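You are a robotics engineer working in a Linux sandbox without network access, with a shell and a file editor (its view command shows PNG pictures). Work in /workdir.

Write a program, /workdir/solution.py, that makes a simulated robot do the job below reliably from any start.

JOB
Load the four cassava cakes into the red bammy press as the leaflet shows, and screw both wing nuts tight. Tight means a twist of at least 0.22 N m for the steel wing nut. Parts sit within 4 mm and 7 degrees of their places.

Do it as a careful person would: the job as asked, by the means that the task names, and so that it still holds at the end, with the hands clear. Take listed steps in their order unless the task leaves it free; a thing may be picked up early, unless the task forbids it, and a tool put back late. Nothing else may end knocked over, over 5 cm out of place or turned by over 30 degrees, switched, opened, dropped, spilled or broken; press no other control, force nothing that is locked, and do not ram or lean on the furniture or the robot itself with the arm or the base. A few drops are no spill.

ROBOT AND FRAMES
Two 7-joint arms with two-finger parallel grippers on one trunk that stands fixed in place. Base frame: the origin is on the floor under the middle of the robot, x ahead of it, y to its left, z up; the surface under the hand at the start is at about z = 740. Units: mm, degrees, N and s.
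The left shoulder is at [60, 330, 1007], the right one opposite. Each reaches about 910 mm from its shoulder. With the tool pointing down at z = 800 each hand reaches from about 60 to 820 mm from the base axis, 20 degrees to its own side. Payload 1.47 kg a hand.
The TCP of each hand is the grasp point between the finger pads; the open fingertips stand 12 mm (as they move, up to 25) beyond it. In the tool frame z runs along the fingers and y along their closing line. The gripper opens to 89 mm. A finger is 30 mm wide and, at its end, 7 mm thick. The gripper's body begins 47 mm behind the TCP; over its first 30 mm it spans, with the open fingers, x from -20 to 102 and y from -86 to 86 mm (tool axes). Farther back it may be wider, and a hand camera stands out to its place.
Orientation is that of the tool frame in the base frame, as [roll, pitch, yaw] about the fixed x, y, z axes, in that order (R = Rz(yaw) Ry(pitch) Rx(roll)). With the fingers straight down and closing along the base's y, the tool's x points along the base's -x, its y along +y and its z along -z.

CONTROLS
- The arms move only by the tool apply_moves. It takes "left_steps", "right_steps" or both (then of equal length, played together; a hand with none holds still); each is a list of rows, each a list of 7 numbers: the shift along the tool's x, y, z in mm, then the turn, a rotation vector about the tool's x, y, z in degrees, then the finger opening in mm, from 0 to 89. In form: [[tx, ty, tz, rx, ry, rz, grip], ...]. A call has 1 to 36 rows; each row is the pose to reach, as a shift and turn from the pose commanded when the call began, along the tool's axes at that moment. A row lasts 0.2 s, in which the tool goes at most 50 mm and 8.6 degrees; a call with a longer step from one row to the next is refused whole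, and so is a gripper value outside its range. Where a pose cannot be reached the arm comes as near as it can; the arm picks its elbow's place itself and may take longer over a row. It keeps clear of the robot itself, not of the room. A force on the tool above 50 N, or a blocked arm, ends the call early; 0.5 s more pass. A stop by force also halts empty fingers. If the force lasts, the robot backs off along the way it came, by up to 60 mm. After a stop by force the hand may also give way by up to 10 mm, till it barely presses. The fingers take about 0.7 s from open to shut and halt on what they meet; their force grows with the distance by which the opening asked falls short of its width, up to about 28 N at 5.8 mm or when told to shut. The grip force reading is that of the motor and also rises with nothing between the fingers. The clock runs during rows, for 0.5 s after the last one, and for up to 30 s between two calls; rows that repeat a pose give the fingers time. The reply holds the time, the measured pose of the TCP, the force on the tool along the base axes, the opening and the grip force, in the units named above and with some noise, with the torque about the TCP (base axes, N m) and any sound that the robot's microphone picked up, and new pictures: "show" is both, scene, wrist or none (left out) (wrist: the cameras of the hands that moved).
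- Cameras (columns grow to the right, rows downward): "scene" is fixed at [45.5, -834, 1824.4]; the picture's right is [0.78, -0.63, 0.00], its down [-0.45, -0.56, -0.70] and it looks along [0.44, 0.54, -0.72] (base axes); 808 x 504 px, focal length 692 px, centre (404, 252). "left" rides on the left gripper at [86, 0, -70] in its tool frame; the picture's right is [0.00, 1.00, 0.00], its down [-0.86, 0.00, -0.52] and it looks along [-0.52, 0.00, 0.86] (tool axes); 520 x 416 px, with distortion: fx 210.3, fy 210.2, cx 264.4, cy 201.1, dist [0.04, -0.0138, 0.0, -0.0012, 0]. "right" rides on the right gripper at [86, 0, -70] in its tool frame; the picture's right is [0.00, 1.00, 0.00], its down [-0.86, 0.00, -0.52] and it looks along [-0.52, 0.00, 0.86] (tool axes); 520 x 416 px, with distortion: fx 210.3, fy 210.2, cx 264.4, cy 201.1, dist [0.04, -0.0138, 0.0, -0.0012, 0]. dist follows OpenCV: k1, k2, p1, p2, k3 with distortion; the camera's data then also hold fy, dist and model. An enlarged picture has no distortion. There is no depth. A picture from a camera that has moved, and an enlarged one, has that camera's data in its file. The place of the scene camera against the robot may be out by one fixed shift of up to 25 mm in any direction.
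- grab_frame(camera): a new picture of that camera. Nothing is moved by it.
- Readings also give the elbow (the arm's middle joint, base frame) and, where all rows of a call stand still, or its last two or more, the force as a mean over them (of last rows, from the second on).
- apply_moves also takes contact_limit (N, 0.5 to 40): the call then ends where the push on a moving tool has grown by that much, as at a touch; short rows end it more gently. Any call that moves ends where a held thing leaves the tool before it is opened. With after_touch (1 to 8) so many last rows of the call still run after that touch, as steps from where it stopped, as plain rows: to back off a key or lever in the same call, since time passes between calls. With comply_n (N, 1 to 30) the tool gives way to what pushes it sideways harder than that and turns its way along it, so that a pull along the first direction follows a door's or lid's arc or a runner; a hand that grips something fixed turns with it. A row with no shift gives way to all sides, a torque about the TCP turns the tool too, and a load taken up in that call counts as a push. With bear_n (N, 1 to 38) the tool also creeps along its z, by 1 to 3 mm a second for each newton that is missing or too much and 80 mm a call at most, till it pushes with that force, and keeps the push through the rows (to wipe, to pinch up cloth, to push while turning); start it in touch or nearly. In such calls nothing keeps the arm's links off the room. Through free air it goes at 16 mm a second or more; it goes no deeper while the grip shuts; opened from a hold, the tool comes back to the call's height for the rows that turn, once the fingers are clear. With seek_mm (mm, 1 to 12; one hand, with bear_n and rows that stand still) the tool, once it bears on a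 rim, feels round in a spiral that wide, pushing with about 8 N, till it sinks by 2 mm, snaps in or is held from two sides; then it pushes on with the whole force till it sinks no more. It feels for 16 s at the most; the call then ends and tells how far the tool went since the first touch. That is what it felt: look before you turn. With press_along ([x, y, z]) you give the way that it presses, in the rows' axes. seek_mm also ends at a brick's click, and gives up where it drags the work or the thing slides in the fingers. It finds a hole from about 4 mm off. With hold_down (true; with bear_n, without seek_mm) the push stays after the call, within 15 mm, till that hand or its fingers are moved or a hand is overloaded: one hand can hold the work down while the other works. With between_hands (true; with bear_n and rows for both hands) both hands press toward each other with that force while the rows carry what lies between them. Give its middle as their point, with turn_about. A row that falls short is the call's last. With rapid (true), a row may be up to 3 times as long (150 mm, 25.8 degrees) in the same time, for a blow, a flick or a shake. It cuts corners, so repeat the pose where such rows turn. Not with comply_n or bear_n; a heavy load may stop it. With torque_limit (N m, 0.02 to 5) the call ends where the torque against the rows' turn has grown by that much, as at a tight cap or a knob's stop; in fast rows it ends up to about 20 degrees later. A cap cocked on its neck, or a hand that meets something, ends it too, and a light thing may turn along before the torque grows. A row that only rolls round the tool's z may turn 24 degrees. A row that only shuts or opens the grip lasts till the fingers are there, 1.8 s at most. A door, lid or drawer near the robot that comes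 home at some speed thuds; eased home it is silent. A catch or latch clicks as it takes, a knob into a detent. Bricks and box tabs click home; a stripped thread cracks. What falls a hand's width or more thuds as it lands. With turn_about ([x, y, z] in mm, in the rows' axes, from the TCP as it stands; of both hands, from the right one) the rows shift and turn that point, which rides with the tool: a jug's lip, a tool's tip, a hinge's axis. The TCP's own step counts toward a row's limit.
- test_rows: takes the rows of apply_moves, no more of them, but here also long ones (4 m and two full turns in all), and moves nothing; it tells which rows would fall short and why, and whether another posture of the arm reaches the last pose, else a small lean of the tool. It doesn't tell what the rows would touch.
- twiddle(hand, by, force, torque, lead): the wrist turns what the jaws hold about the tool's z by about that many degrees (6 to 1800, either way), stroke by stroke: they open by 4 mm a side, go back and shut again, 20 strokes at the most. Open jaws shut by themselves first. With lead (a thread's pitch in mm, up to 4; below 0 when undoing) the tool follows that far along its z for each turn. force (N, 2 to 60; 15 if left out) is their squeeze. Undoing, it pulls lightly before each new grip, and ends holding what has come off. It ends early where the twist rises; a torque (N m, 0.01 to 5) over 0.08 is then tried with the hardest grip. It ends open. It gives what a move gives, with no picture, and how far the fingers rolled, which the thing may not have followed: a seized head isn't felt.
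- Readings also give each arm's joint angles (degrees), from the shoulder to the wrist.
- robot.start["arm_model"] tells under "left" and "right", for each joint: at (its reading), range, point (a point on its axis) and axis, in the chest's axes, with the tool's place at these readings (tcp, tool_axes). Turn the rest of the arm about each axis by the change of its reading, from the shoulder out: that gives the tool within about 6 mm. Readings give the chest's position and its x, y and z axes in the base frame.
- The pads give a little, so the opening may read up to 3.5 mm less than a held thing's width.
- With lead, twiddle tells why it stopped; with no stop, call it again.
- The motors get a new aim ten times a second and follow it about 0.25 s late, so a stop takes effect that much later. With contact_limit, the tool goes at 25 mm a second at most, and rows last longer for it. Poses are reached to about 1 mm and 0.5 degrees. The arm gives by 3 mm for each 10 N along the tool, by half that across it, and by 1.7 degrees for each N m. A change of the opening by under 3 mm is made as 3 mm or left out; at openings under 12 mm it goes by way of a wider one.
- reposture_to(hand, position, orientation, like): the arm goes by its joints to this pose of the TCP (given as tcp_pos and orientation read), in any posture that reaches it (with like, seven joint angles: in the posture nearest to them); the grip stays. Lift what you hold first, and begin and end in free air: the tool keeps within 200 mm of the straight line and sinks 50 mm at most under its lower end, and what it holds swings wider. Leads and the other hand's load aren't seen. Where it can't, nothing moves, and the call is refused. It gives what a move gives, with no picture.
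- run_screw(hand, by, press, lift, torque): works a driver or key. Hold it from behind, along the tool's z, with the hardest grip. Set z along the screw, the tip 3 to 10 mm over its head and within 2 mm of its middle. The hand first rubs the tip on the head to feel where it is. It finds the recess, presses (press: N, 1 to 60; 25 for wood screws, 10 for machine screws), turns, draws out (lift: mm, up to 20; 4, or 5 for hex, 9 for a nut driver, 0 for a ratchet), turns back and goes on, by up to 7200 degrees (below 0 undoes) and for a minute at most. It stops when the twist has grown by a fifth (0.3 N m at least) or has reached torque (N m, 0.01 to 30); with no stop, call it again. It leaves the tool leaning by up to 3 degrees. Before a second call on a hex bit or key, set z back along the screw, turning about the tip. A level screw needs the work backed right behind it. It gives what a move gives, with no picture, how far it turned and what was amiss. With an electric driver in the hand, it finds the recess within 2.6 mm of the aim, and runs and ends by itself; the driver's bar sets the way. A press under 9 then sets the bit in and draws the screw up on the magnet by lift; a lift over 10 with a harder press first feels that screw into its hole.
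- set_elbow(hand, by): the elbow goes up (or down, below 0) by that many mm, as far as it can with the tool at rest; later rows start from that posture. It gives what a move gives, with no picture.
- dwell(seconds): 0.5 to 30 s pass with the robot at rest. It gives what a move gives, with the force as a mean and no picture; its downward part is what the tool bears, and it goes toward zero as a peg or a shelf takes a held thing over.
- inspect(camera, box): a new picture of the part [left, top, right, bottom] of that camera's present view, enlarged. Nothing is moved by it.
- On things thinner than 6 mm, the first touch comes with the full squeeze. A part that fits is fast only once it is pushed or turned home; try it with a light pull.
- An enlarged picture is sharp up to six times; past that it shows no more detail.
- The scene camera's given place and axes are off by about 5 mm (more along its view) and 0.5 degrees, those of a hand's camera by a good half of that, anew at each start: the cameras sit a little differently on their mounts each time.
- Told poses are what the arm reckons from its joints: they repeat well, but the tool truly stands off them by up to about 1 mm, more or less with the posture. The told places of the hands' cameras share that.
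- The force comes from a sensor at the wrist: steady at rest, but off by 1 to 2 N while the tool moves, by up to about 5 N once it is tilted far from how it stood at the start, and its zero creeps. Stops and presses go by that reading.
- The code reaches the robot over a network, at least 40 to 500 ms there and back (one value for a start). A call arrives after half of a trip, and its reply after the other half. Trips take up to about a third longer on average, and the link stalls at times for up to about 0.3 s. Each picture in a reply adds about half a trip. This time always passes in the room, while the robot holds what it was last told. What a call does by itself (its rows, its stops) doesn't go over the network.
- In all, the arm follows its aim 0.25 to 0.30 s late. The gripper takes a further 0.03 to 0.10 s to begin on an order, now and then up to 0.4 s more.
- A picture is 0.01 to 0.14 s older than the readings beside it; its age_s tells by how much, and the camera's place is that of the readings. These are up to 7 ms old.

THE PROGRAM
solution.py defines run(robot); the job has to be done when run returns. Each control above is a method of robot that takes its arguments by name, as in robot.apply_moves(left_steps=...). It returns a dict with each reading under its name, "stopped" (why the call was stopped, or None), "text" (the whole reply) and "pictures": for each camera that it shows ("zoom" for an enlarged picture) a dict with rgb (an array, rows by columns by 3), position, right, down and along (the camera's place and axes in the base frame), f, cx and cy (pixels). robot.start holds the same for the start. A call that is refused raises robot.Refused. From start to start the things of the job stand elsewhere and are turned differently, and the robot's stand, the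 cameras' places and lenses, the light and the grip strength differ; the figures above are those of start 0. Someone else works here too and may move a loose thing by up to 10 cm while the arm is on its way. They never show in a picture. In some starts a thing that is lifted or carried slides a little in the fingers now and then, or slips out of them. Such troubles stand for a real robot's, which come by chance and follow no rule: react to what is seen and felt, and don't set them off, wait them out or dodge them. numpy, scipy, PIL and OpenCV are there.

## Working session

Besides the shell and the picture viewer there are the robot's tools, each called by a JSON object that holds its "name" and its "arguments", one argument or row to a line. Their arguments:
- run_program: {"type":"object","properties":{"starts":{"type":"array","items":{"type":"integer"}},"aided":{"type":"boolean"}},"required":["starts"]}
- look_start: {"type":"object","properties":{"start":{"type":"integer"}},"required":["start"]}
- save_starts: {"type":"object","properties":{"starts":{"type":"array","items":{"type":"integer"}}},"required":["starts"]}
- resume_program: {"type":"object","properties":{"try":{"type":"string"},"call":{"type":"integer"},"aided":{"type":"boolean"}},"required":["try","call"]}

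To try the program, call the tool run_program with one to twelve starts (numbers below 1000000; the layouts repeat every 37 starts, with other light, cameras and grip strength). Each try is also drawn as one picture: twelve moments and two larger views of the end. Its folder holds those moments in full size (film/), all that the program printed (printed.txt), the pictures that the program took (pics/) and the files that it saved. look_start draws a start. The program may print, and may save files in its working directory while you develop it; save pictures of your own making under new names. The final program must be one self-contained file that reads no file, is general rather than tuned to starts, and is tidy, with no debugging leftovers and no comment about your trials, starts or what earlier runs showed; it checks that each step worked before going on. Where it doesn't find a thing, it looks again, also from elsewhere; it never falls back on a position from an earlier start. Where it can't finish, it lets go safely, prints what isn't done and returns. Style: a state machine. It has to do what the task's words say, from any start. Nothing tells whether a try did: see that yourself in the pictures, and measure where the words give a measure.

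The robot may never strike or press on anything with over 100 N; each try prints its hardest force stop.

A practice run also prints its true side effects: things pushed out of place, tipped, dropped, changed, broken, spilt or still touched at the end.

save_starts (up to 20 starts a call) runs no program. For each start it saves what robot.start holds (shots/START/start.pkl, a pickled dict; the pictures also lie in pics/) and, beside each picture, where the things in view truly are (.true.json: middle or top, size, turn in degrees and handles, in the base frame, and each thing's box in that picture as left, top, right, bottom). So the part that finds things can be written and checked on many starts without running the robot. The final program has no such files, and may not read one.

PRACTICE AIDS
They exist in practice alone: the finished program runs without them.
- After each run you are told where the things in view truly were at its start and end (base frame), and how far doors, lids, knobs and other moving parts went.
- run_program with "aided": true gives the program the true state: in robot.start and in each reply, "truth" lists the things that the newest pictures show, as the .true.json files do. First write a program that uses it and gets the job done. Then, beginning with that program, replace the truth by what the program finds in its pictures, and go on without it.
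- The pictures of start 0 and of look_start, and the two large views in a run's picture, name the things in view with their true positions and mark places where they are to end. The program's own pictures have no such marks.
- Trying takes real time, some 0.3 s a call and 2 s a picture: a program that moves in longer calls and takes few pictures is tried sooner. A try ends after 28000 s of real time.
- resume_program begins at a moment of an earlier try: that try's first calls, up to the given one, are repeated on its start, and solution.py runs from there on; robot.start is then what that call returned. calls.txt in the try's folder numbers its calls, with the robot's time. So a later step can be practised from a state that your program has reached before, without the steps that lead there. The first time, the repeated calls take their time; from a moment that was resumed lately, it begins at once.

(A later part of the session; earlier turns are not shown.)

```bash
cd /workdir; cat src/d_world.py
```

```text
# ---------------------------------------------------------------- what stands on the table

COUNT = {"ring": 4, "cake": 4, "plunger": 4, "bar": 1, "nut": 2}
# In the press: the height of a part's foot, and of the rim that it has to pass.
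FOOT = {"ring": PLATE_TOP, "cake": PLATE_TOP, "plunger": 782.0, "bar": 822.0, "nut": 846.6}
RIM = {"ring": RIM_TOP, "cake": 796.0, "plunger": 796.0, "bar": STUD_TOP, "nut": STUD_TOP}
# The leans of its axis at which a part can lie when it has fallen over.
FALLEN = {"ring": (90,), "cake": (90,), "plunger": (90, 111), "nut": (90,)}
GOOD_FIT, FAIR_FIT = 0.55, 0.48

CELL = 3.0
MAP = np.stack(np.meshgrid(np.arange(150, 1080, CELL), np.arange(-990, 690, CELL), 0.0, indexing="ij"), -1)[:, :, 0]


def top_view(views, test, z):
    """A map of the level z: the share of views whose colour there passes the test (NaN: unseen)."""
    votes, seen = np.zeros(MAP.shape[:2]), np.zeros(MAP.shape[:2])
    for view in views:
        pixels = view.project(MAP + z * UP)
        inside = view.contains(pixels)
        votes += inside * test(*np.moveaxis(view.sample(view.field("colour"), pixels), -1, 0))
        seen += inside
    return np.where(seen > 0, votes / np.maximum(seen, 1), np.nan)


def best_rectangle(image, half_length, half_width, angles):
    """The pose of the rectangle that best fits a patch of a map, and how well it does."""
    image = np.nan_to_num(image, nan=0.3).astype(np.float32)
    reach = int((np.hypot(half_length, half_width) + 20) / CELL)
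    line = np.arange(-reach, reach + 1) * CELL
    grid = np.stack(np.meshgrid(line, line, 0.0, indexing="ij"), -1)[:, :, 0]

    def match(angle):
        outside = (np.abs(grid @ about_z(angle))[..., :2] - (half_length, half_width)).max(-1)
        inner = np.clip(0.5 - outside / CELL, 0, 1) * (outside > -20)
        band = np.clip(0.5 + outside / CELL, 0, 1) * (outside < 14)
        scores = cv2.filter2D(image, -1, (inner / inner.sum() - band / band.sum()).astype(np.float32))
        return scores.max(), angle, np.unravel_index(scores.argmax(), scores.shape)

    rough = max(match(angle) for angle in angles)[1]
    score, angle, cell = max(match(angle) for angle in rough + np.arange(-2.5, 2.6, 0.5))
    return Pose(MAP[cell] + TABLE * UP, about_z(angle)), score


def drain_holes(view, press):
    """The drain holes that a picture shows: their places on the press and their pixels."""
    red, scale = cv2.GaussianBlur(view.rgb[..., 0], (0, 0), 0.6), view.scale(press.p)
    darkness = (1 - red / (cv2.medianBlur(red, 2 * int(5 * scale) + 1) + 1.0)).astype(np.float32)
    spots = np.minimum(cv2.GaussianBlur(darkness, (0, 0), 0.6 * scale), 0.25)
    shifts, places, pixels = disc(13, 0.6), [], []
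    for seat in SEATS:
        holes = toward(np.arange(0.0, 360, 60)) * DRAIN_RADIUS + (seat, 0, PLATE_TOP - TABLE)
        shift = shifts[view.sample(spots, view.project(press(holes) + shifts[:, None])).sum(1).argmax()]
        found = []
        for hole in holes:
            pixel, reach = view.project(press(hole) + shift), int(3.6 * view.scale(press(hole))) + 1
            if view.contains(pixel, reach + 1):
                u, v = pixel.round().astype(int) - reach
                patch = darkness[v:v + 2 * reach + 1, u:u + 2 * reach + 1]
                weights = np.clip(patch / max(patch.max(), 1e-3) - 0.35, 0, 0.4)
                if patch.max() > 0.2 and weights.sum() - weights[1:-1, 1:-1].sum() < 0.1:
                    found.append((hole, np.tensordot(np.indices(patch.shape)[::-1], weights, 2) / weights.sum() + (u, v)))
        if len(found) >= 4:
            places += [hole for hole, _ in found]
            pixels += [pixel for _, pixel in found]
    return np.array(places), np.array(pixels)


def looks_like(view, kind, pose):
    """Whether the picture has the colour of this kind of part where it would be, or the bar's holes."""
    covered = view.cover(SHAPES[kind].solids, pose)
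    if not covered.any():
        return False
    if kind == "bar":
        return view.fit(SHAPES["bar end"], pose, (1, 1, 0.01, 0.01, 0.01, 0.01)).quality > 0.4
    if kind == "cake" and np.median(view.field("colour")[covered]) < 0.95:
        return False
    red, _, blue = np.median(view.field("soft")[covered], axis=0) + 4
    low, high = {"plunger": (1.35, 9), "cake": (0.85, 1.6), "nut": (0.6, 1.45)}.get(kind, (0, 99))
    return low < red / blue < high


def foreign(view, bed, scale):
    """Mask of what lies on the red press or the brown bar and is not of its colour."""
    red, green, blue = np.moveaxis(np.log(view.field("colour")), -1, 0)
    kernel = np.ones((int(5 * scale) + 1,) * 2, np.uint8)
    bed = cv2.erode(bed.astype(np.uint8), kernel) > 0
    if not bed.any():
        return bed
    pale = red - green < 0.35 * np.median((red - green)[bed])
    yellow = green - blue > np.median((green - blue)[bed]) + 0.25
    return cv2.morphologyEx((bed & (pale | yellow)).astype(np.uint8), cv2.MORPH_OPEN, kernel[::2, ::2]) > 0


def stood_up(pose, rest=0.0):
    """The pose turned about its foot, the shortest way, until it leans by no more than the rest."""
    return pose.turned(turn(unit(np.cross(pose.axis, UP)) * max(0.0, pose.lean - rest)), pose.p)


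class Part:
    """A ring, cake, plunger, bar or nut; slot is its place in the press once it sits there."""

    def __init__(self, kind, pose, sharpness=0.0, slot=None, propped=False):
        self.kind, self.shape, self.pose = kind, SHAPES[kind], pose
        self.sharpness, self.slot, self.propped, self.last_view = sharpness, slot, propped, None

    @property
    def middle(self):
        return self.pose(self.shape.middle)

    @property
    def upright(self):
        return self.pose.lean < 25


class World:
    """The press, the tray, the leaflet and the parts, as the pictures have shown them."""

    def __init__(self):
        self.fixtures, self.parts = {}, []

    @property
    def press(self):
        return self.fixtures["press"]

    def loose(self, kind=None):
        return [part for part in self.parts if part.slot is None and kind in (None, part.kind)]

    def seated(self, kind):
        return {part.slot: part for part in self.parts if part.kind == kind and part.slot is not None}

    def free_slots(self, kind):
        return [slot for slot in range(COUNT[kind]) if slot not in self.seated(kind)]

    def missing(self):
        return [kind for kind, count in COUNT.items() if sum(p.kind == kind for p in self.parts) < count]

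    def bodies(self, without=None):
        return ([(SHAPES[name], pose) for name, pose in self.fixtures.items()]
                + [(part.shape, part.pose) for part in self.parts if part is not without])

    def screens(self, point, without=None, but=()):
        """What may hide things near this point."""
        return [(shape, pose) for shape, pose in self.bodies(without)
                if shape not in but and flat_distance(pose(shape.middle), point) < shape.size + 90]

    def floor(self, point):
        tray = self.fixtures.get("tray")
        return TRAY_FLOOR if tray and np.abs(tray.local(point)[:2]).max() < TRAY_HALF else TABLE

    def distance(self, points, limit, without=None):
        """Distance of each point from the nearest thing over the table, up to the limit."""
        flat = points.reshape(-1, 3)
        result = np.full(len(flat), float(limit))
        low = np.flatnonzero(flat[:, 2] < STUD_TOP + 30 + limit)
        for shape, pose in self.bodies(without):
            corners = pose(shape.corners)
            near = low if corners[:, 2].max() < STUD_TOP + 30 else np.arange(len(flat))
            for axis in (1, 0, 2):
                values = flat[near, axis]
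                near = near[(values > corners[:, axis].min() - limit) & (values < corners[:, axis].max() + limit)]
            if len(near):
                result[near] = np.minimum(result[near], shape.distance(pose.local(flat[near]), limit))
        return result.reshape(points.shape[:-1])

    def find_large_things(self, views):
        """Finds the press, the tray, the leaflet and a loose bar by colour and size."""
        def refined(name, pose):
            fits = [view.locate(SHAPES[name], [pose], 6, screens=self.screens(pose.p, but=[SHAPES[name]]))
                    for view in views if len(view.visible(SHAPES[name], pose)[0]) > 30]
            fits = [fit for fit in fits if fit.quality > GOOD_FIT and fit.pose.gap(pose)[0] < 10]
            return max(fits, key=lambda fit: fit.quality * fit.count).pose if fits else pose

        if "press" not in self.fixtures:
            red = top_view(views, lambda r, g, b: r > 1.5 * np.maximum(g, b), PLATE_TOP - 2)
            pose, score = best_rectangle(red, *PLATE_HALF, np.arange(0, 180, 4.0))
            if score < 0.5:
                return
            self.fixtures["press"] = refined("press", pose)
        on_table = flat_norm(MAP - self.press.p) < 640

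        blue = top_view(views, lambda r, g, b: b > 1.5 * r, TRAY_TOP - 3) * on_table
        pose, score = best_rectangle(blue, TRAY_HALF, TRAY_HALF, np.arange(0, 90, 4.0))
        if score > 0.4:
            self.fixtures["tray"] = refined("tray", pose)

        white = top_view(views, lambda r, g, b: np.minimum(r, b) > 1.3, TABLE) * on_table
        pose, score = best_rectangle(white, LEAFLET_WIDTH / 2, 7, np.arange(-150, -30, 4.0))
        if score > 0.3:
            self.fixtures["leaflet"] = refined("leaflet", pose @ Pose([0, -7, 0]))

        if not self.seated("bar"):
            self.parts = [part for part in self.parts if part.kind != "bar"]
            brown = top_view(views, lambda r, g, b: r > 1.12 * g, TABLE + 15) * on_table
            brown[(np.abs(self.press.local(MAP)[..., :2]) < np.add(PLATE_HALF, 6)).all(-1)] = 0
            pose, score = best_rectangle(brown, 172, 18, np.arange(0, 180, 4.0))
            if score > 0.5:
                self.parts.append(Part("bar", refined("bar", pose)))

    def slot_pose(self, kind, slot):
        ring = self.seated("ring").get(slot) if kind in ("cake", "plunger") else None
        place = ring.pose.p if ring else self.press(({"bar": (0,), "nut": STUDS}.get(kind, SEATS)[slot], 0, 0))
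        return Pose([place[0], place[1], FOOT[kind]], self.press.R)

    def in_slot(self, view, kind, slot):
        """The part of this kind, if the view shows one sitting squarely in this slot."""
        shape, seat = SHAPES["cake top" if kind == "cake" else kind], self.slot_pose(kind, slot)
        screens = [(part.shape, part.pose) for part in self.parts if part.slot is not None]
        poses = [seat @ Pose(np.zeros(3), about_z(angle)) for angle in (range(0, 180, 10) if kind == "nut" else [0])]
        lean = 5 if kind == "nut" else 0.4 if kind == "bar" else 1
        fit = view.locate(shape, poses, 2.5, (1.5, 1.5, 1.5, lean, lean, 10 if kind == "nut" else 0.5), screens)
        note("in slot", kind, slot, round(fit.quality, 2), fit.count, fit.pose.p - seat.p, "lean", round(fit.pose.lean, 1))  #dev
        draw(view, shape, fit.pose, screens)  #dev
        if (fit.quality > (0.82 if kind == "cake" else 0.6) and fit.count > 30 and fit.pose.gap(seat)[0] < 4
                and fit.pose.lean < 3 + 2 * lean and (kind != "cake" or self.filled(view, slot))):
            return Part(kind, Pose([*fit.pose.p[:2], seat.p[2]], stood_up(fit.pose).R), slot=slot)
        return None

    def filled(self, view, slot):
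        """Whether something hides the red floor of a seated ring."""
        ring = self.seated("ring")[slot]
        floor = disc(19, 2) + 0.5 * UP
        pixels = view.project(ring.pose(floor[~ring.shape.hides(floor, ring.pose.local(view.eye))]))
        pixels = pixels[view.contains(pixels)]
        if len(pixels) < 20:
            return False
        red, green, _ = view.sample(view.field("colour"), pixels[None])[0].T
        return np.mean(red > 1.25 * green) < 0.3

    def rest_poses(self, kind, at, fallen):
        shape, floor = SHAPES[kind], self.floor(at)
        if fallen:
            turns = range(0, 180 if kind in ("ring", "cake") else 360, 15)
            return [shape.resting(about_z(a) @ turn([lean, 0, 0]), at, floor) for lean in FALLEN[kind] for a in turns]
        return [shape.resting(about_z(a), at, floor) for a in (range(0, 180, 15) if kind == "nut" else [0])]

    def recognise(self, view, kind, poses, radius, freedom=None, without=None):
        """The best fit of a loose part near these poses; its quality is 0 if the colour is wrong."""
        shape = SHAPES[kind]
        if freedom is None and poses[0].lean > 25:
            freedom = (20, 20, 0.5, 4, 4, 20)
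        elif freedom is None:
            freedom = ON_THE_FLAT if kind in ("nut", "bar") else SLIDING
        fit = view.locate(shape, poses, radius, freedom, self.screens(poses[0].p, without))
        seen = fit.count > 0.4 * len(shape.outline(fit.pose, view.eye)[0])
        return fit if seen and looks_like(view, kind, fit.pose) else fit._replace(quality=0.0)

    def clutter(self, view):
        """Mask of what a picture shows besides the known things."""
        mask = view.field("edge") > max(6.0, 2.6 * view.field("floor"))
        beds = [(SHAPES["press"], self.press)] + [(part.shape, part.pose) for part in self.parts if part.kind == "bar"]
        for shape, pose in beds:
            mask &= ~view.cover(shape.solids, pose, 3.5)
            if self.missing():
                mask |= foreign(view, view.cover(shape.solids[:1], pose), view.scale(pose.p))
        mask &= ~view.cover(SHAPES["press"].solids[5:], self.press, 3.5)
        for shape, pose in view.screens + self.bodies():
            if all(shape is not bed for bed, _ in beds):
                mask &= ~view.cover(shape.solids[1:] if shape is SHAPES["tray"] else shape.solids, pose, 3.5)
        return mask

    def observe(self, view):
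        """Brings the loose parts up to date: those that are there, gone or new in this view."""
        doubted = []
        for part in self.loose():
            pixels = view.project(part.pose(part.shape.corners))
            if view.contains(pixels).mean() < 0.45 and not view.contains(view.project(part.middle)):
                continue
            fit = self.recognise(view, part.kind, [part.pose], 5, FREELY if part.propped else None, part)
            if fit.quality > (FAIR_FIT if part.propped else GOOD_FIT):
                part.last_view = view
                sharpness = view.scale(part.middle) * fit.quality * np.sqrt(fit.count)
                if sharpness > 0.7 * part.sharpness or fit.pose.gap(part.pose)[0] > 2:
                    part.pose, part.sharpness = fit.pose, sharpness
            elif part.kind != "bar" and view.contains(pixels).all() and fit.count > 40:
                doubted.append(part)
        self.parts = [part for part in self.parts if part not in doubted]
        self.find_small_things(view)
        clutter = self.clutter(view)
        self.parts += [part for part in doubted
                       if clutter[view.cover(part.shape.solids, part.pose, 1)].mean() > 0.12]

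    def patches(self, view):
        """The unexplained patches of a picture, the largest first: where each lies, and its size."""
        mask = self.clutter(view).astype(np.uint8)
        count, labels = cv2.connectedComponents(cv2.dilate(mask, np.ones((7, 7), np.uint8)))
        found = []
        for label in range(1, count):
            rows, columns = np.nonzero((labels == label) & (mask > 0))
            spots = view.lift(np.c_[columns, rows], TABLE + 18)
            at = (spots.min(0) + spots.max(0)) / 2
            size, area = flat_norm(spots - at).max(), len(spots) / view.scale(at) ** 2
            if 7 < size < 110 and area > 30 and flat_distance(at, self.press.p) < 570:
                found.append((area, at, size))
        return [patch[1:] for patch in sorted(found, key=lambda patch: -patch[0])]

    def find_small_things(self, view, lost=None):
        """Tries the outlines of the small parts on each patch; of a lost kind, in any pose."""
        tried = []
        while len(tried) < (4 if lost else 30) and lost in (None, *self.missing()):
            fresh = [(at, size) for at, size in self.patches(view) if all(flat_distance(at, old) > 3 for old in tried)]
            if not fresh:
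                return
            at, size = fresh[0]
            tried.append(at)
            part = self.identify_propped(view, lost, at, size) if lost else self.identify(view, at, size)
            if part:
                part.last_view = view
                self.parts.append(part)

    def identify(self, view, at, size):
        """The part that rests flat on the table or the tray at this patch, if there is one."""
        rounds = [([("ring", False), ("cake", False), ("plunger", False)], 0.78),
                  ([("nut", False), ("nut", True)], GOOD_FIT),
                  ([(kind, True) for kind in ("ring", "cake", "plunger") if kind in self.missing()], 0.7)]
        fits = []
        for trials, needed in rounds:
            for kind, fallen in trials:
                radius = max(12, size - 8) if kind == "nut" else max(22, size)
                fit = self.recognise(view, kind, self.rest_poses(kind, at, fallen), radius)
                part = Part(kind, fit.pose, view.scale(at) * fit.quality * np.sqrt(fit.count))
                if self.distance(part.middle[None], 12)[0] > 4:
                    fits.append((fit.quality, part))
            good = [(quality * part.sharpness, part) for quality, part in fits if quality > needed]
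            if good:
                return max(good, key=lambda pair: pair[0])[1]
        return None

    def identify_propped(self, view, kind, at, size):
        """A part of this kind that lies at this patch on top of something or leans on it."""
        shape, fits = SHAPES[kind], []
        leans = np.arange(0, 91 if kind in ("ring", "cake") else 181, 22.5)
        axes = [about_z(a) @ turn([lean, 0, 0]) @ about_z(spin) for lean in leans
                for a in (range(0, 360, 30) if lean % 180 else [0])
                for spin in ([0] if kind != "nut" else (0, 60, 120) if lean % 180 else range(0, 180, 20))]
        for level in (TABLE + 4, PLATE_TOP + 3, RIM["cake"], FOOT["bar"] + 18):
            middle = view.lift(view.project(at), level + shape.middle[2] + 2)
            if level < PLATE_TOP or self.distance(middle[None], 60)[0] < shape.size + 12:
                poses = [Pose(middle - R @ shape.middle, R) for R in axes]
                fit = self.recognise(view, kind, poses, max(16, size - 10), FREELY)
                corners = fit.pose(shape.corners)
                gap = min(corners[:, 2].min() - TABLE, self.distance(corners, 30).min())
                note("propped", kind, level, round(fit.quality, 2), fit.count, fit.pose(shape.middle), round(fit.pose.lean), "gap", round(gap, 1))  #dev
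                if fit.quality > FAIR_FIT and -8 < gap < 10:
                    fits.append(fit)
        if not fits:
            return None
        pose = max(fits, key=lambda fit: fit.quality).pose
        if kind in ("ring", "cake") and pose.lean > 90:
            pose = pose.turned(turn(180 * pose.R[:, 0]), pose(shape.middle))
        return Part(kind, pose, propped=True)
```

```bash
cd /workdir; cat src/e_hand.py src/f_plan.py
```

```text
# ---------------------------------------------------------------- the arms

class Trouble(Exception):
    """A step did not work out; the job looks again and goes on from what it then sees."""


def tool_axes(yaw, tilt):
    """Fingers down with the camera trailing the heading yaw; tilt leans the fingers toward it."""
    return about_z(yaw) @ turn(np.multiply.outer(tilt, [0.0, -1.0, 0.0])) @ np.diag([-1.0, 1.0, -1.0])


def straight(start, end, step):
    """Poses along the straight way from one pose to another, at most step mm apart."""
    vector = turn_vector(start.R.T @ end.R)
    count = int(max(np.linalg.norm(end.p - start.p) / step, np.linalg.norm(vector) / min(step, 7))) + 1
    return [Pose(start.p + (end.p - start.p) * s, start.R @ turn(vector * s)) for s in np.arange(1, count + 1) / count]


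class Hand:
    """One arm with its gripper and camera."""

    def __init__(self, robot, name, readings, world):
        self.robot, self.name, self.readings, self.world = robot, name, readings, world
        self.side = 1 if name == "left" else -1
        self.shoulder = np.add(readings["chest position"], (60, 330 * self.side, 0))
        self.asked = min(89.0, self.read("opening"))
        self.correction, self.calibrated = np.zeros(6), False
        place = self.shoulder + (500, 250 * self.side, 50)
        self.parking = Pose(place, tool_axes(heading(place - self.shoulder) + 90 * self.side, 0.0))

    def read(self, name):
        return self.readings[f"{self.name}_{name}"]

    @property
    def pose(self):
        return Pose(self.read("tcp_pos"), Rotation.from_euler("xyz", self.read("orientation"), degrees=True).as_matrix())

    def command(self, control, **arguments):
        reply = getattr(self.robot, control)(**arguments)
        self.readings.update(reply)
        return reply

    # Reach

    def twist_of(self, positions, axes):
        """The tool's yaw against the arm's bearing, 0 to 360 over the range of the last joint."""
        return self.side * (heading(axes[..., 1]) - 90 - heading(positions - self.shoulder)) % 360

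    @property
    def twist(self):
        joint = 180 + self.read("joint angles")[6]
        return joint + wrap(self.twist_of(self.pose.p, self.pose.R) - joint)

    @property
    def winding(self):
        """How far the upper arm has wound out of the posture with the elbow on top."""
        return abs(self.read("joint angles")[2])

    def slack(self, positions, axes):
        """How far tool poses lie inside the arm's range, in mm or degrees; below 0 is outside."""
        z = axes[..., 2]
        wrist = positions - 247 * z - self.shoulder
        outward = toward(heading(wrist))
        forearm = outward
        for _ in range(3):
            inward = unit(dot(forearm, z)[..., None] * z - forearm)
            arm = wrist + 76 * inward
            length = np.linalg.norm(arm, axis=-1)
            drop = (np.arccos(np.clip((length ** 2 + 351 ** 2 - 298 ** 2) / (2 * 351 * length), -1, 1))
                    + np.radians(12.7) - np.arcsin(arm[..., 2] / length))[..., None]
            forearm = toward(heading(arm)) * np.cos(drop) - UP * np.sin(drop)
        return np.minimum.reduce([
            638 - length, flat_norm(arm) - 190, flat_norm(wrist + self.shoulder) - 290,
            3 * (angle_between(axes[..., 0], inward) - 10), 3 * (angle_between(z, forearm) - 18),
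            angle_between(inward, outward) - 85])

    def gaps(self, positions, axes, opening, without=None, load=None):
        """For each tool pose, the free room round each point of the hand and of its load."""
        points, room = hand_points(round(opening))
        if load is not None:
            points, room = np.vstack([points, load]), np.r_[room, np.zeros(len(load))]
        cloud = positions[:, None] + points @ np.swapaxes(axes, 1, 2)
        return self.world.distance(cloud, 26, without) - room, cloud[..., 2] - TABLE - room

    # Moving

    def follow(self, poses, **options):
        """Moves through the poses; gives the reason if the robot stopped on the way."""
        poses = list(poses)
        while poses:
            here, rows = self.pose, [np.zeros(6)]
            while poses and len(rows) <= 36:
                row = np.r_[here.local(poses[0].p), turn_vector(here.R.T @ poses[0].R)]
                if len(rows) > 1 and (np.linalg.norm(row[3:]) > 150 or np.linalg.norm(row[3:] - rows[-1][3:]) > 8.5):
                    break
                rows.append(row)
                poses.pop(0)
            steps = [[*map(float, row), float(self.asked)] for row in rows[1:]]
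            stopped = self.command("apply_moves", **{f"{self.name}_steps": steps}, **options)["stopped"]
            if stopped:
                return stopped
        return None

    def go(self, poses):
        """Follows the poses through free air and checks that it has arrived."""
        stopped = self.follow([*poses, poses[-1]])
        distance, angle = self.pose.gap(poses[-1])
        if stopped or distance > 5 or angle > 3:
            raise Trouble(stopped or f"the {self.name} arm fell {distance:.0f} mm and {angle:.0f} degrees short")

    def go_straight(self, goal, step=20):
        self.go(straight(self.pose, goal, step))

    def settle(self, goal, tolerance=0.35):
        """Takes out what is left of the level distance to the goal."""
        for _ in range(3):
            if flat_distance(self.pose.p, goal.p) > tolerance:
                self.go([goal])

    def lower(self, goal, force, step=1.5):
        """Goes down gently until it is at the goal or meets this force; gives what is left."""
        self.follow(straight(self.pose, goal, step), contact_limit=force)
        return self.pose.p[2] - goal.p[2]

    def seek(self, width):
        """Bears down lightly and feels round in a spiral for the hole under what it holds."""
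        down = (-UP @ self.pose.R).tolist()
        self.follow([self.pose] * 2, bear_n=6, seek_mm=width, press_along=down)

    def wiggle(self):
        """Bears down a little and sways what it holds, so that it slips off a ledge."""
        pose = self.pose.raised(-1)
        swayed = [pose.turned(about_z(angle), pose.p) for angle in (0.8, -0.8)]
        swayed += [pose.shifted(side * pose.R[:, 1]) for side in (1.3, -1.3)]
        self.follow([*(pose for pose in swayed for _ in range(3)), pose])

    def roll(self, by, step, torque):
        """Turns the hand about its axis along the thread; tells whether this torque stopped it."""
        angles = np.linspace(0, by, min(36, int(abs(by) / step) + 1) + 1)[1:].tolist()
        steps = [[0.0, 0.0, max(0.0, angle) / 360 * THREAD_PITCH, 0.0, 0.0, angle, self.asked] for angle in angles]
        stopped = self.command("apply_moves", **{f"{self.name}_steps": steps}, torque_limit=torque)["stopped"]
        if stopped and "torque" not in stopped:
            raise Trouble(stopped)
        return bool(stopped)

    def set_opening(self, opening, rows=1):
        self.asked = float(np.clip(opening, 0, 89))
        self.follow([self.pose] * rows)

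    def travel(self, goal, opening=None, without=None, load=None):
        """Rises, swings round the shoulder as low as is safe, and sinks to the goal."""
        opening = self.asked if opening is None else opening
        start = self.pose
        way = self.way(start, goal, max(opening, self.asked), without, load)
        rise = straight(start, way[0], 20) + way[:1] if way[0].p[2] > start.p[2] + 1 else []
        if rise and opening != self.asked:
            self.go(rise)
            rise = []
        self.asked = opening
        sink = way[-1:] + straight(way[-1], goal, 20) if way[-1].p[2] > goal.p[2] + 1 else []
        self.go(rise + way + sink)

    def way(self, start, goal, opening, without, load):
        def described(pose, twist):
            offset = pose.p - self.shoulder
            yaw = heading(offset) + self.side * twist
            tilt = np.degrees(np.arctan2(pose.axis @ toward(yaw), -pose.axis[2]))
            return np.r_[heading(offset), flat_norm(offset), twist, tilt, turn_vector(tool_axes(yaw, tilt).T @ pose.R)]

        a, b = described(start, self.twist), described(goal, self.twist_of(goal.p, goal.R))
        least = min(0.0, self.slack(start.p, start.R), self.slack(goal.p, goal.R)) - 2
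        fine = np.linspace(0, 1, 400)[:, None]
        timings = (fine, np.minimum(1, 2 * fine), np.maximum(0, 2 * fine - 1))
        options = sorted((z + 0.2 * bulge + 8 * timing, z, bulge, timing)
                         for z in np.arange(min(start.p[2], goal.p[2]), 1150, 12)
                         for bulge in (0, 80, 170) for timing in range(3))
        shapes = {}
        for _, z, bulge, timing in options:
            if (bulge, timing) not in shapes:
                values = a + (b - a) * np.hstack([fine, fine, np.tile(timings[timing], 5)])
                radius = values[:, 1:2] - bulge * np.sin(np.pi * fine)
                shapes[bulge, timing] = (self.shoulder + toward(values[:, 0]) * radius,
                                         tool_axes(values[:, 0] + self.side * values[:, 2], values[:, 3]) @ turn(values[:, 4:]))
            positions, axes = shapes[bulge, timing]
            positions[:, 2] = np.linspace(max(z, start.p[2]), max(z, goal.p[2]), len(fine))
            turned = np.linalg.norm(np.diff(axes, axis=0), axis=(1, 2)) / np.radians(6.5) / np.sqrt(2)
            progress = np.r_[0, np.cumsum(np.maximum(np.linalg.norm(np.diff(positions, axis=0), axis=1) / 32, turned))]
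            rows = np.searchsorted(progress, np.linspace(0, progress[-1], int(progress[-1]) + 2)).clip(max=len(fine) - 1)
            positions, axes = positions[rows], axes[rows]
            if self.slack(positions, axes).min() > least:
                around, above = self.gaps(positions, axes, opening, without, load)
                if around.min() > 11 and above.min() > 50:
                    return [Pose(p, R) for p, R in zip(positions, axes)]
        raise Trouble(f"the {self.name} arm has no free way")

    def untangle(self):
        """Brings the joints back to their usual posture, at the parking place."""
        orientation = Rotation.from_matrix(self.parking.R).as_euler("xyz", degrees=True)
        self.command("reposture_to", hand=self.name, position=self.parking.p.tolist(),
                     orientation=orientation.tolist(), like=[-27.0, 12.0, 0.0, 85.0, 0.0, 80.0, -90.0])

    def park(self):
        if self.pose.gap(self.parking)[0] > 10 and not (self.winding > 20 and self.pose.p[2] > 1040):
            self.travel(self.parking)
        if self.winding > 20:
            self.untangle()

    # Looking

    def view(self, box):
        reply = self.robot.inspect(camera=self.name, box=[int(value) for value in box])
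        fingers = Shape(finger_solids(self.read("opening")) + PALM)
        return View(reply["pictures"]["zoom"], self.correction, [(fingers, self.pose)])

    def look(self, point, radius):
        """An enlarged picture of what lies within the radius of this point."""
        there = (self.pose @ Pose(CAMERA_PLACE, CAMERA_AXES)).local(point)
        half = np.array([5, 4]) * np.clip(round(radius * CAMERA_FOCAL / there[2] / 4), 9, 52)
        centre = np.clip((there[:2] / there[2] * CAMERA_FOCAL + CAMERA_CENTRE).round(), half, CAMERA_SIZE - half)
        return self.view([*(centre - half), *(centre + half)])

    def viewpoint(self, point, distance, twists, slant=20):
        """The easiest pose from which the camera sees the point that far off the tool's axis."""
        twists, tilts = (grid.ravel() for grid in np.meshgrid(twists, np.arange(-30.0, 31, 10)))
        axes = tool_axes(heading(point - self.shoulder) + self.side * twists, tilts)
        positions = point - axes @ (CAMERA_PLACE + distance * turn([0, -slant, 0]) @ UP)
        around, above = self.gaps(positions, axes, self.asked)
        slack = self.slack(positions, axes)
        costs = np.abs(tilts) + np.maximum(0, 25 - slack) + 0.05 * np.abs(self.twist_of(positions, axes) - self.twist)
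        costs[(slack < 0) | (around.min(1) < 12) | (above.min(1) < 55)] = np.inf
        best = costs.argmin()
        return Pose(positions[best], axes[best]) if np.isfinite(costs[best]) else None

    def calibrate(self, trust):
        """Finds how the camera sits on the hand, from the press's drain holes seen from three sides.

        The press's pose is fitted along, within trust (mm) of where it was thought to be.
        """
        press, sightings = self.world.press, []
        point = press([np.clip(press.local(self.shoulder)[0] - 20, -1, 1) * 33, 0, PLATE_TOP - TABLE])
        for first in (20, 100, 180, 260):
            pose = self.viewpoint(point, 200, np.arange(first, first + 51, 10.0)) if len(sightings) < 3 else None
            if pose:
                self.travel(pose)
                view = self.look(point, 110)
                places, pixels = drain_holes(view, press)
                sightings += [(view, places, pixels)] * (len(places) >= 9)
        if not sightings:
            return

        def moved(x):
            return Pose(press.p + (x[6], x[7], 0), about_z(x[8]) @ press.R)

        def misses(x):
            found = [(view.correct(x[:6]).project(moved(x)(places)) - pixels).ravel() for view, places, pixels in sightings]
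            return np.concatenate([*found, 0.7 * x / (4, 4, 4, 0.5, 0.5, 0.5, trust, trust, trust / 8)])

        x = least_squares(misses, np.zeros(9), loss="soft_l1", f_scale=0.5).x
        if np.median(np.abs(misses(x))) < 1:
            self.correction, self.calibrated = x[:6], True
            self.world.fixtures["press"] = moved(x)


# ---------------------------------------------------------------- planning

# Of an upright part: the height of the grip on it, the least height of the fingertips, its width.
HOLD = {"ring": (24, 10, 51), "cake": (17, 9, 42), "plunger": (31, 17, 22), "bar": (11, 2, 34), "nut": (16.5, 4, 39.5)}
# How low the fingertips may go when a part is set in.
FINGER_FLOOR = {"ring": 769.0, "cake": 798.0, "plunger": 798.0, "bar": 823.0, "nut": 842.0}
TILTS = (0, 10, -10, 20, -20, 30, -30, 38, -38, 45, -45)
ALL_ROUND = np.arange(0.0, 360.0, 10.0)
HOVER = 70.0

Hold = namedtuple("Hold", "cost point across width lowest steepest square")
Grip = namedtuple("Grip", "cost tool width square")
Goal = namedtuple("Goal", "cost pose turns slot")
Move = namedtuple("Move", "cost hand part width opening pick place slot")


def grip_pose(point, yaw, tilt, lowest, width):
    """The tool pose whose pads close on the point with their lowest corner at this height."""
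    R = tool_axes(yaw, float(tilt))
    sine, cosine, height = abs(R[2, 0]), -R[2, 2], point[2] - lowest
    behind = max(min(5, height / (sine + cosine)), (height - PAD_HALF * sine) / cosine)
    aside = PAD_HALF - (height - behind * cosine) / sine if tilt else 0.0
    return Pose(point + (behind - fingertip(width)) * R[:, 2] + aside * np.sign(R[2, 0]) * R[:, 0], R)


def lowest_finger(tool, width):
    return tool([(x, 0, fingertip(width)) for x in (-PAD_HALF, PAD_HALF)])[:, 2].min()


def is_round(kind, pose):
    """Whether the part looks the same from all sides."""
    return kind not in ("nut", "bar") and pose.lean < 12


def holds(kind, pose):
    """Where the fingers can close on a part that lies at this pose."""
    if pose.lean < 25:
        height, lowest, width = HOLD[kind]
        if kind == "bar":
            return [Hold(x / 4, (side * x, 0, height), (0, -side, 0), width, lowest, 40, True)
                    for x in (30, 50, 70) for side in (1, -1)]
        across = (1, 0, 0) if kind == "nut" or is_round(kind, pose) else np.cross(UP, pose.R[2])
        found = [Hold(0, (0, 0, height), across, width, lowest, 45, True)]
        if kind == "nut":
            found += [Hold(20 + abs(angle), (0, 0, 8), toward(90.0 + angle), 18, 2, 30, True) for angle in (0, 15, -15)]
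        return found
    if kind != "nut":
        height, lowest, width = {"ring": (18, 12, 51), "cake": (11, 9, 42), "plunger": (33, 2, 22)}[kind]
        return [Hold(0, (0, 0, height), np.cross(UP, pose.R[2]), width, lowest, 45, True)]
    found, corners = [], SHAPES["nut"].corners * (1, 0, 1)
    for angle, cost, steepest in ((0, 0, 45), (17, 30, 45), (33, 25, 45), (50, 35, 30), (70, 50, 20), (90, 40, 10)):
        for side in (1, -1) if 0 < angle < 90 else (1,):
            across = turn([0, side * angle, 0])[:, 0]
            span = corners @ across
            ends = [corners[np.abs(span - end) < 0.1].mean(0) for end in (span.min(), span.max())]
            found.append(Hold(cost, np.mean(ends, axis=0), across, np.ptp(span), 1.5, steepest, angle == 0))
    return found


def grips(kind, pose):
    """Ways to hold a part, the cheapest first. By a square grip it can be stood up or set in."""
    found, foot = [], pose(SHAPES[kind].corners)[:, 2].min()
    ways = (-90,) if kind == "bar" or is_round(kind, pose) else (-90, 90)
    for hold, way, tilt in product(holds(kind, pose), ways, TILTS):
        if abs(tilt) <= hold.steepest:
            yaw = heading(pose.R @ hold.across) + way
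            tool = grip_pose(pose(hold.point), yaw, tilt, foot + hold.lowest, hold.width)
            for shift in (0, 8, -8) if abs(tilt) <= 10 and hold.steepest > 20 and kind != "bar" else (0,):
                found.append(Grip(hold.cost + 0.5 * abs(tilt) + 2.5 * abs(shift),
                                  pose.inverse() @ tool.shifted(shift * toward(yaw)), hold.width, hold.square))
    return sorted((grip for grip in found if kind != "bar" or sees_hole(pose @ grip.tool, pose)), key=lambda grip: grip.cost)


def sees_hole(tool, bar):
    """Whether the hand's camera sees the bar out to beyond its nearer hole."""
    end = bar((np.sign(bar.local(tool.p)[0]) * (STUDS[1] + 14), 0, 18))
    there = (tool @ Pose(CAMERA_PLACE, CAMERA_AXES)).local(end)
    return there[2] > 0 and there[1] / there[2] * CAMERA_FOCAL + CAMERA_CENTRE[1] > 15


class Planner:
    """Chooses the hand, the grip and the goal for the next part."""

    def __init__(self, world, hands):
        self.world, self.hands = world, hands
        self.spoilt, self.known = [], {}

    def stances(self, hand, tool, pivot, turns, opening, without=None):
        """The tool pose turned round a pivot: what each turn costs (inf if it cannot be), and the poses."""
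        key = (hand.name, np.r_[tool.p, pivot, 100 * tool.R.ravel(), len(turns), opening].round().tobytes())
            positions, axes = pivot + about_z(turns) @ (tool.p - pivot), about_z(turns) @ tool.R
            above = np.maximum(positions + 50 * UP, np.minimum(positions + 105 * UP, positions * (1, 1, 0) + 925 * UP))
            slack = np.minimum(hand.slack(positions, axes), hand.slack(above, axes))
            costs = np.where(slack > 0, 0.4 * np.maximum(0, 25 - slack), np.inf)
            reached = np.flatnonzero(slack > 0)
            if len(reached):
                around, above = hand.gaps(positions[reached], axes[reached], opening, without)
                costs[reached] += np.sqrt((np.maximum(0, 8 - around) ** 2).sum(1))
                costs[reached[(around.min(1) < 1.2) | (above.min(1) < 0.5)]] = np.inf
            for pose in self.spoilt:
                costs += 40 * ((flat_norm(positions - pose.p) < 25) & (angle_between(axes[..., 0], pose.R[:, 0]) < 28))
            self.known[key] = costs, positions, axes

    def best_move(self, part, pose, goals):
        """The cheapest move of a part that lies at this pose to one of goals(grip)."""
        best = None
        turns = ALL_ROUND if is_round(part.kind, pose) else np.zeros(1)
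        key = np.r_[pose.p, pose.R.ravel()].tobytes()
            self.known[key] = grips(part.kind, pose)
        for grip in self.known[key]:
            if best and grip.cost + 15 > best.cost:
                break
            targets = goals(grip)
            for hand in self.hands if targets else ():
                for gap, cost in ((7, 0), (4, 15)):
                    picks = self.stances(hand, pose @ grip.tool, pose.p, turns, grip.width + 2 * gap, part)
                    if np.isfinite(picks[0]).any():
                        break
                else:
                    continue
                twists = hand.twist_of(*picks[1:])
                starts = grip.cost + cost + picks[0] + 0.02 * np.abs(twists - hand.twist)
                for goal in targets:
                    places = self.stances(hand, goal.pose @ grip.tool, goal.pose.p, goal.turns, grip.width + 8, part)
                    totals = (starts[:, None] + goal.cost + places[0]
                              + 0.05 * np.abs(twists[:, None] - hand.twist_of(*places[1:])))
                    i, j = np.unravel_index(totals.argmin(), totals.shape)
                    if totals[i, j] < (best.cost if best else np.inf):
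                        best = Move(totals[i, j], hand, part, grip.width, grip.width + 2 * gap,
                                    Pose(picks[1][i], picks[2][i]), Pose(places[1][j], places[2][j]), goal.slot)
        return best

    def slot_goal(self, kind, slot, grip):
        pose = self.world.slot_pose(kind, slot)
        lift = max(0.0, FINGER_FLOOR[kind] - lowest_finger(pose @ grip.tool, grip.width))
        steep = angle_between(grip.tool.axis, -UP) > 31 and kind != "bar"
        return Goal(np.inf if steep else 0, pose.raised(lift), np.array([0.0, 180.0]) if kind == "bar" else ALL_ROUND, slot)

    def table_goal(self, part, R, spot, grip, turns=ALL_ROUND, cost=0.0):
        pose = part.shape.resting(R, spot, self.world.floor(spot))
        lift = max(0.0, self.world.floor(spot) + 1.5 - lowest_finger(pose @ grip.tool, grip.width))
        return Goal(cost + lift, pose.raised(lift), turns, None)

    def spots(self, part, near):
        """Open places on the table, the best first."""
        grid = disc(480, 30) + self.world.press.p + 12 * UP
        grid = grid[(grid[:, 0] > 340) & (grid[:, 0] < self.world.press.p[0] + 120)]
        room = self.world.distance(grid, 110, part)
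        reach = np.min([flat_norm(grid - hand.shoulder) for hand in self.hands], axis=0)
        costs = (0.4 * (110 - room) + 0.03 * (flat_norm(grid - near) + flat_norm(grid - self.world.press.p))
                 + 0.1 * np.maximum(0, np.abs(reach - 500) - 80))
        chosen = []
        for index in np.argsort(costs):
            if room[index] > part.shape.size + 12 and all(flat_distance(grid[index], s) > 70 for _, s in chosen):
                chosen.append((costs[index], grid[index]))
        return chosen[:20]

    def standing_goals(self, part, pose, grip, spots):
        """Ways to put a part down so nearly upright that it settles on its foot."""
        options = [(rest, stood_up(pose, rest).R) for rest in (0, 8, 15, 22) + (30, 38) * (part.kind != "nut")]
        options = [(rest, R) for rest, R in options if angle_between(R @ grip.tool.axis, -UP) < 47]
        return [self.table_goal(part, R, spot, grip, cost=cost + 1.5 * rest)
                for rest, R in options[:2] for cost, spot in spots if grip.square]

    def onward(self, part, pose, spots):
        """The move that sets an upright part in, or that stands a fallen one up."""
        def goals(grip):
            if pose.lean < 25:
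                return [self.slot_goal(part.kind, slot, grip) for slot in self.world.free_slots(part.kind)]
            return self.standing_goals(part, pose, grip, spots)

        return self.best_move(part, pose, goals)

    def replan(self, move, held, to_slot):
        """A new goal for a part that has shifted in the fingers, or that would not go in."""
        self.known = {}
        hand, part, grip = move.hand, move.part, Grip(0, held.inverse(), move.width, True)
        pose = hand.pose @ held
        spots = self.spots(part, pose.p)[:6]
        choices = ([self.slot_goal(part.kind, move.slot, grip)] if to_slot else [],
                   self.standing_goals(part, pose, grip, spots),
                   [self.table_goal(part, pose.R, spot, grip, cost=cost) for cost, spot in spots])
        for goals in choices:
            moves = []
            for goal in goals:
                costs, positions, axes = self.stances(hand, goal.pose @ grip.tool, goal.pose.p, goal.turns, move.width + 8)
                costs = costs + goal.cost + 0.1 * np.abs(hand.twist_of(positions, axes) - hand.twist)
                best = costs.argmin()
                moves.append(move._replace(cost=costs[best], place=Pose(positions[best], axes[best]), slot=goal.slot))
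            if any(np.isfinite(option.cost) for option in moves):
                return min(moves, key=lambda option: option.cost)
        return None

    def upright_stance(self, tool, turns, opening, without=None):
        """The hand that best takes this tool pose, turned round its own axis, and the turned pose."""
        self.known, options = {}, []
        for hand in self.hands:
            costs, positions, axes = self.stances(hand, tool, tool.p, turns, opening, without)
            costs = (costs + 0.1 * np.abs(hand.twist_of(positions, axes) - 180 - 30 * hand.side)
                     + 0.02 * flat_distance(tool.p, hand.pose.p))
            options.append((costs.min(), hand, Pose(positions[costs.argmin()], axes[costs.argmin()])))
        cost, hand, pose = min(options, key=lambda option: option[0])
        if not np.isfinite(cost):
            raise Trouble("neither hand can stand upright there")
        return hand, pose

    def detour(self, part):
        """A move to another place on the table from which the part can go on."""
        fallback = None
        for cost, spot in self.spots(part, part.middle):
            if flat_distance(spot, part.middle) < 40 and part.upright:
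                continue
            moves = []
            for angle in [0.0] if part.upright else np.arange(0.0, 360.0, 30.0):
                R = about_z(angle) @ part.pose.R
                turns = ALL_ROUND if part.upright else np.zeros(1)
                move = self.best_move(part, part.pose, lambda grip: [self.table_goal(part, R, spot, grip, turns)])
                after = move and self.onward(part, move.place @ move.pick.inverse() @ part.pose, [(0, spot)])
                fallback = fallback or move
                if after:
                    moves.append(move._replace(cost=move.cost + after.cost))
            if moves:
                return min(moves, key=lambda move: move.cost)
        return fallback

    def roundabout(self, part):
        """A move over the table for a part that cannot go straight into the press."""
        move = None if part.upright else self.onward(part, part.pose, self.spots(part, part.middle)[:5])
        return move or self.detour(part)

    def plan(self, kind):
        """The next move that brings a part of this kind nearer to its place, if there is one."""
        self.known = {}
        parts, slots = self.world.loose(kind), self.world.free_slots(kind)
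        moves = [[self.best_move(part, part.pose, lambda grip: [self.slot_goal(kind, slot, grip)])
                  if part.upright else None for slot in slots] for part in parts]
        costs = np.array([[move.cost if move else 500 for move in row] for row in moves])
        chosen = [moves[i][j] for i, j in zip(*linear_sum_assignment(costs)) if moves[i][j]]
        if chosen:
            return min(chosen, key=lambda move: move.cost + 0.02 * flat_distance(move.pick.p, move.hand.pose.p))
        for way in (self.roundabout, self.make_room):
            for part in parts:
                move = way(part)
                if move:
                    return move
        return None

    def make_room(self, part):
        """A move that takes a neighbour away from a part that no grip fits."""
        def gap(other):
            return part.shape.distance(part.pose.local(other.middle[None]), 999)[0] - other.shape.size

        for other in sorted((other for other in self.world.loose() if other is not part), key=gap)[:4]:
            if other.kind != "bar" and gap(other) < 60:
                far = [spot for _, spot in self.spots(other, other.middle)
                       if flat_distance(spot, part.middle) > part.shape.size + 120]
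                move = self.best_move(other, other.pose, lambda grip: [
                    self.table_goal(other, other.pose.R, spot, grip) for spot in far[:5]])
                if move:
                    return move
        return None
```

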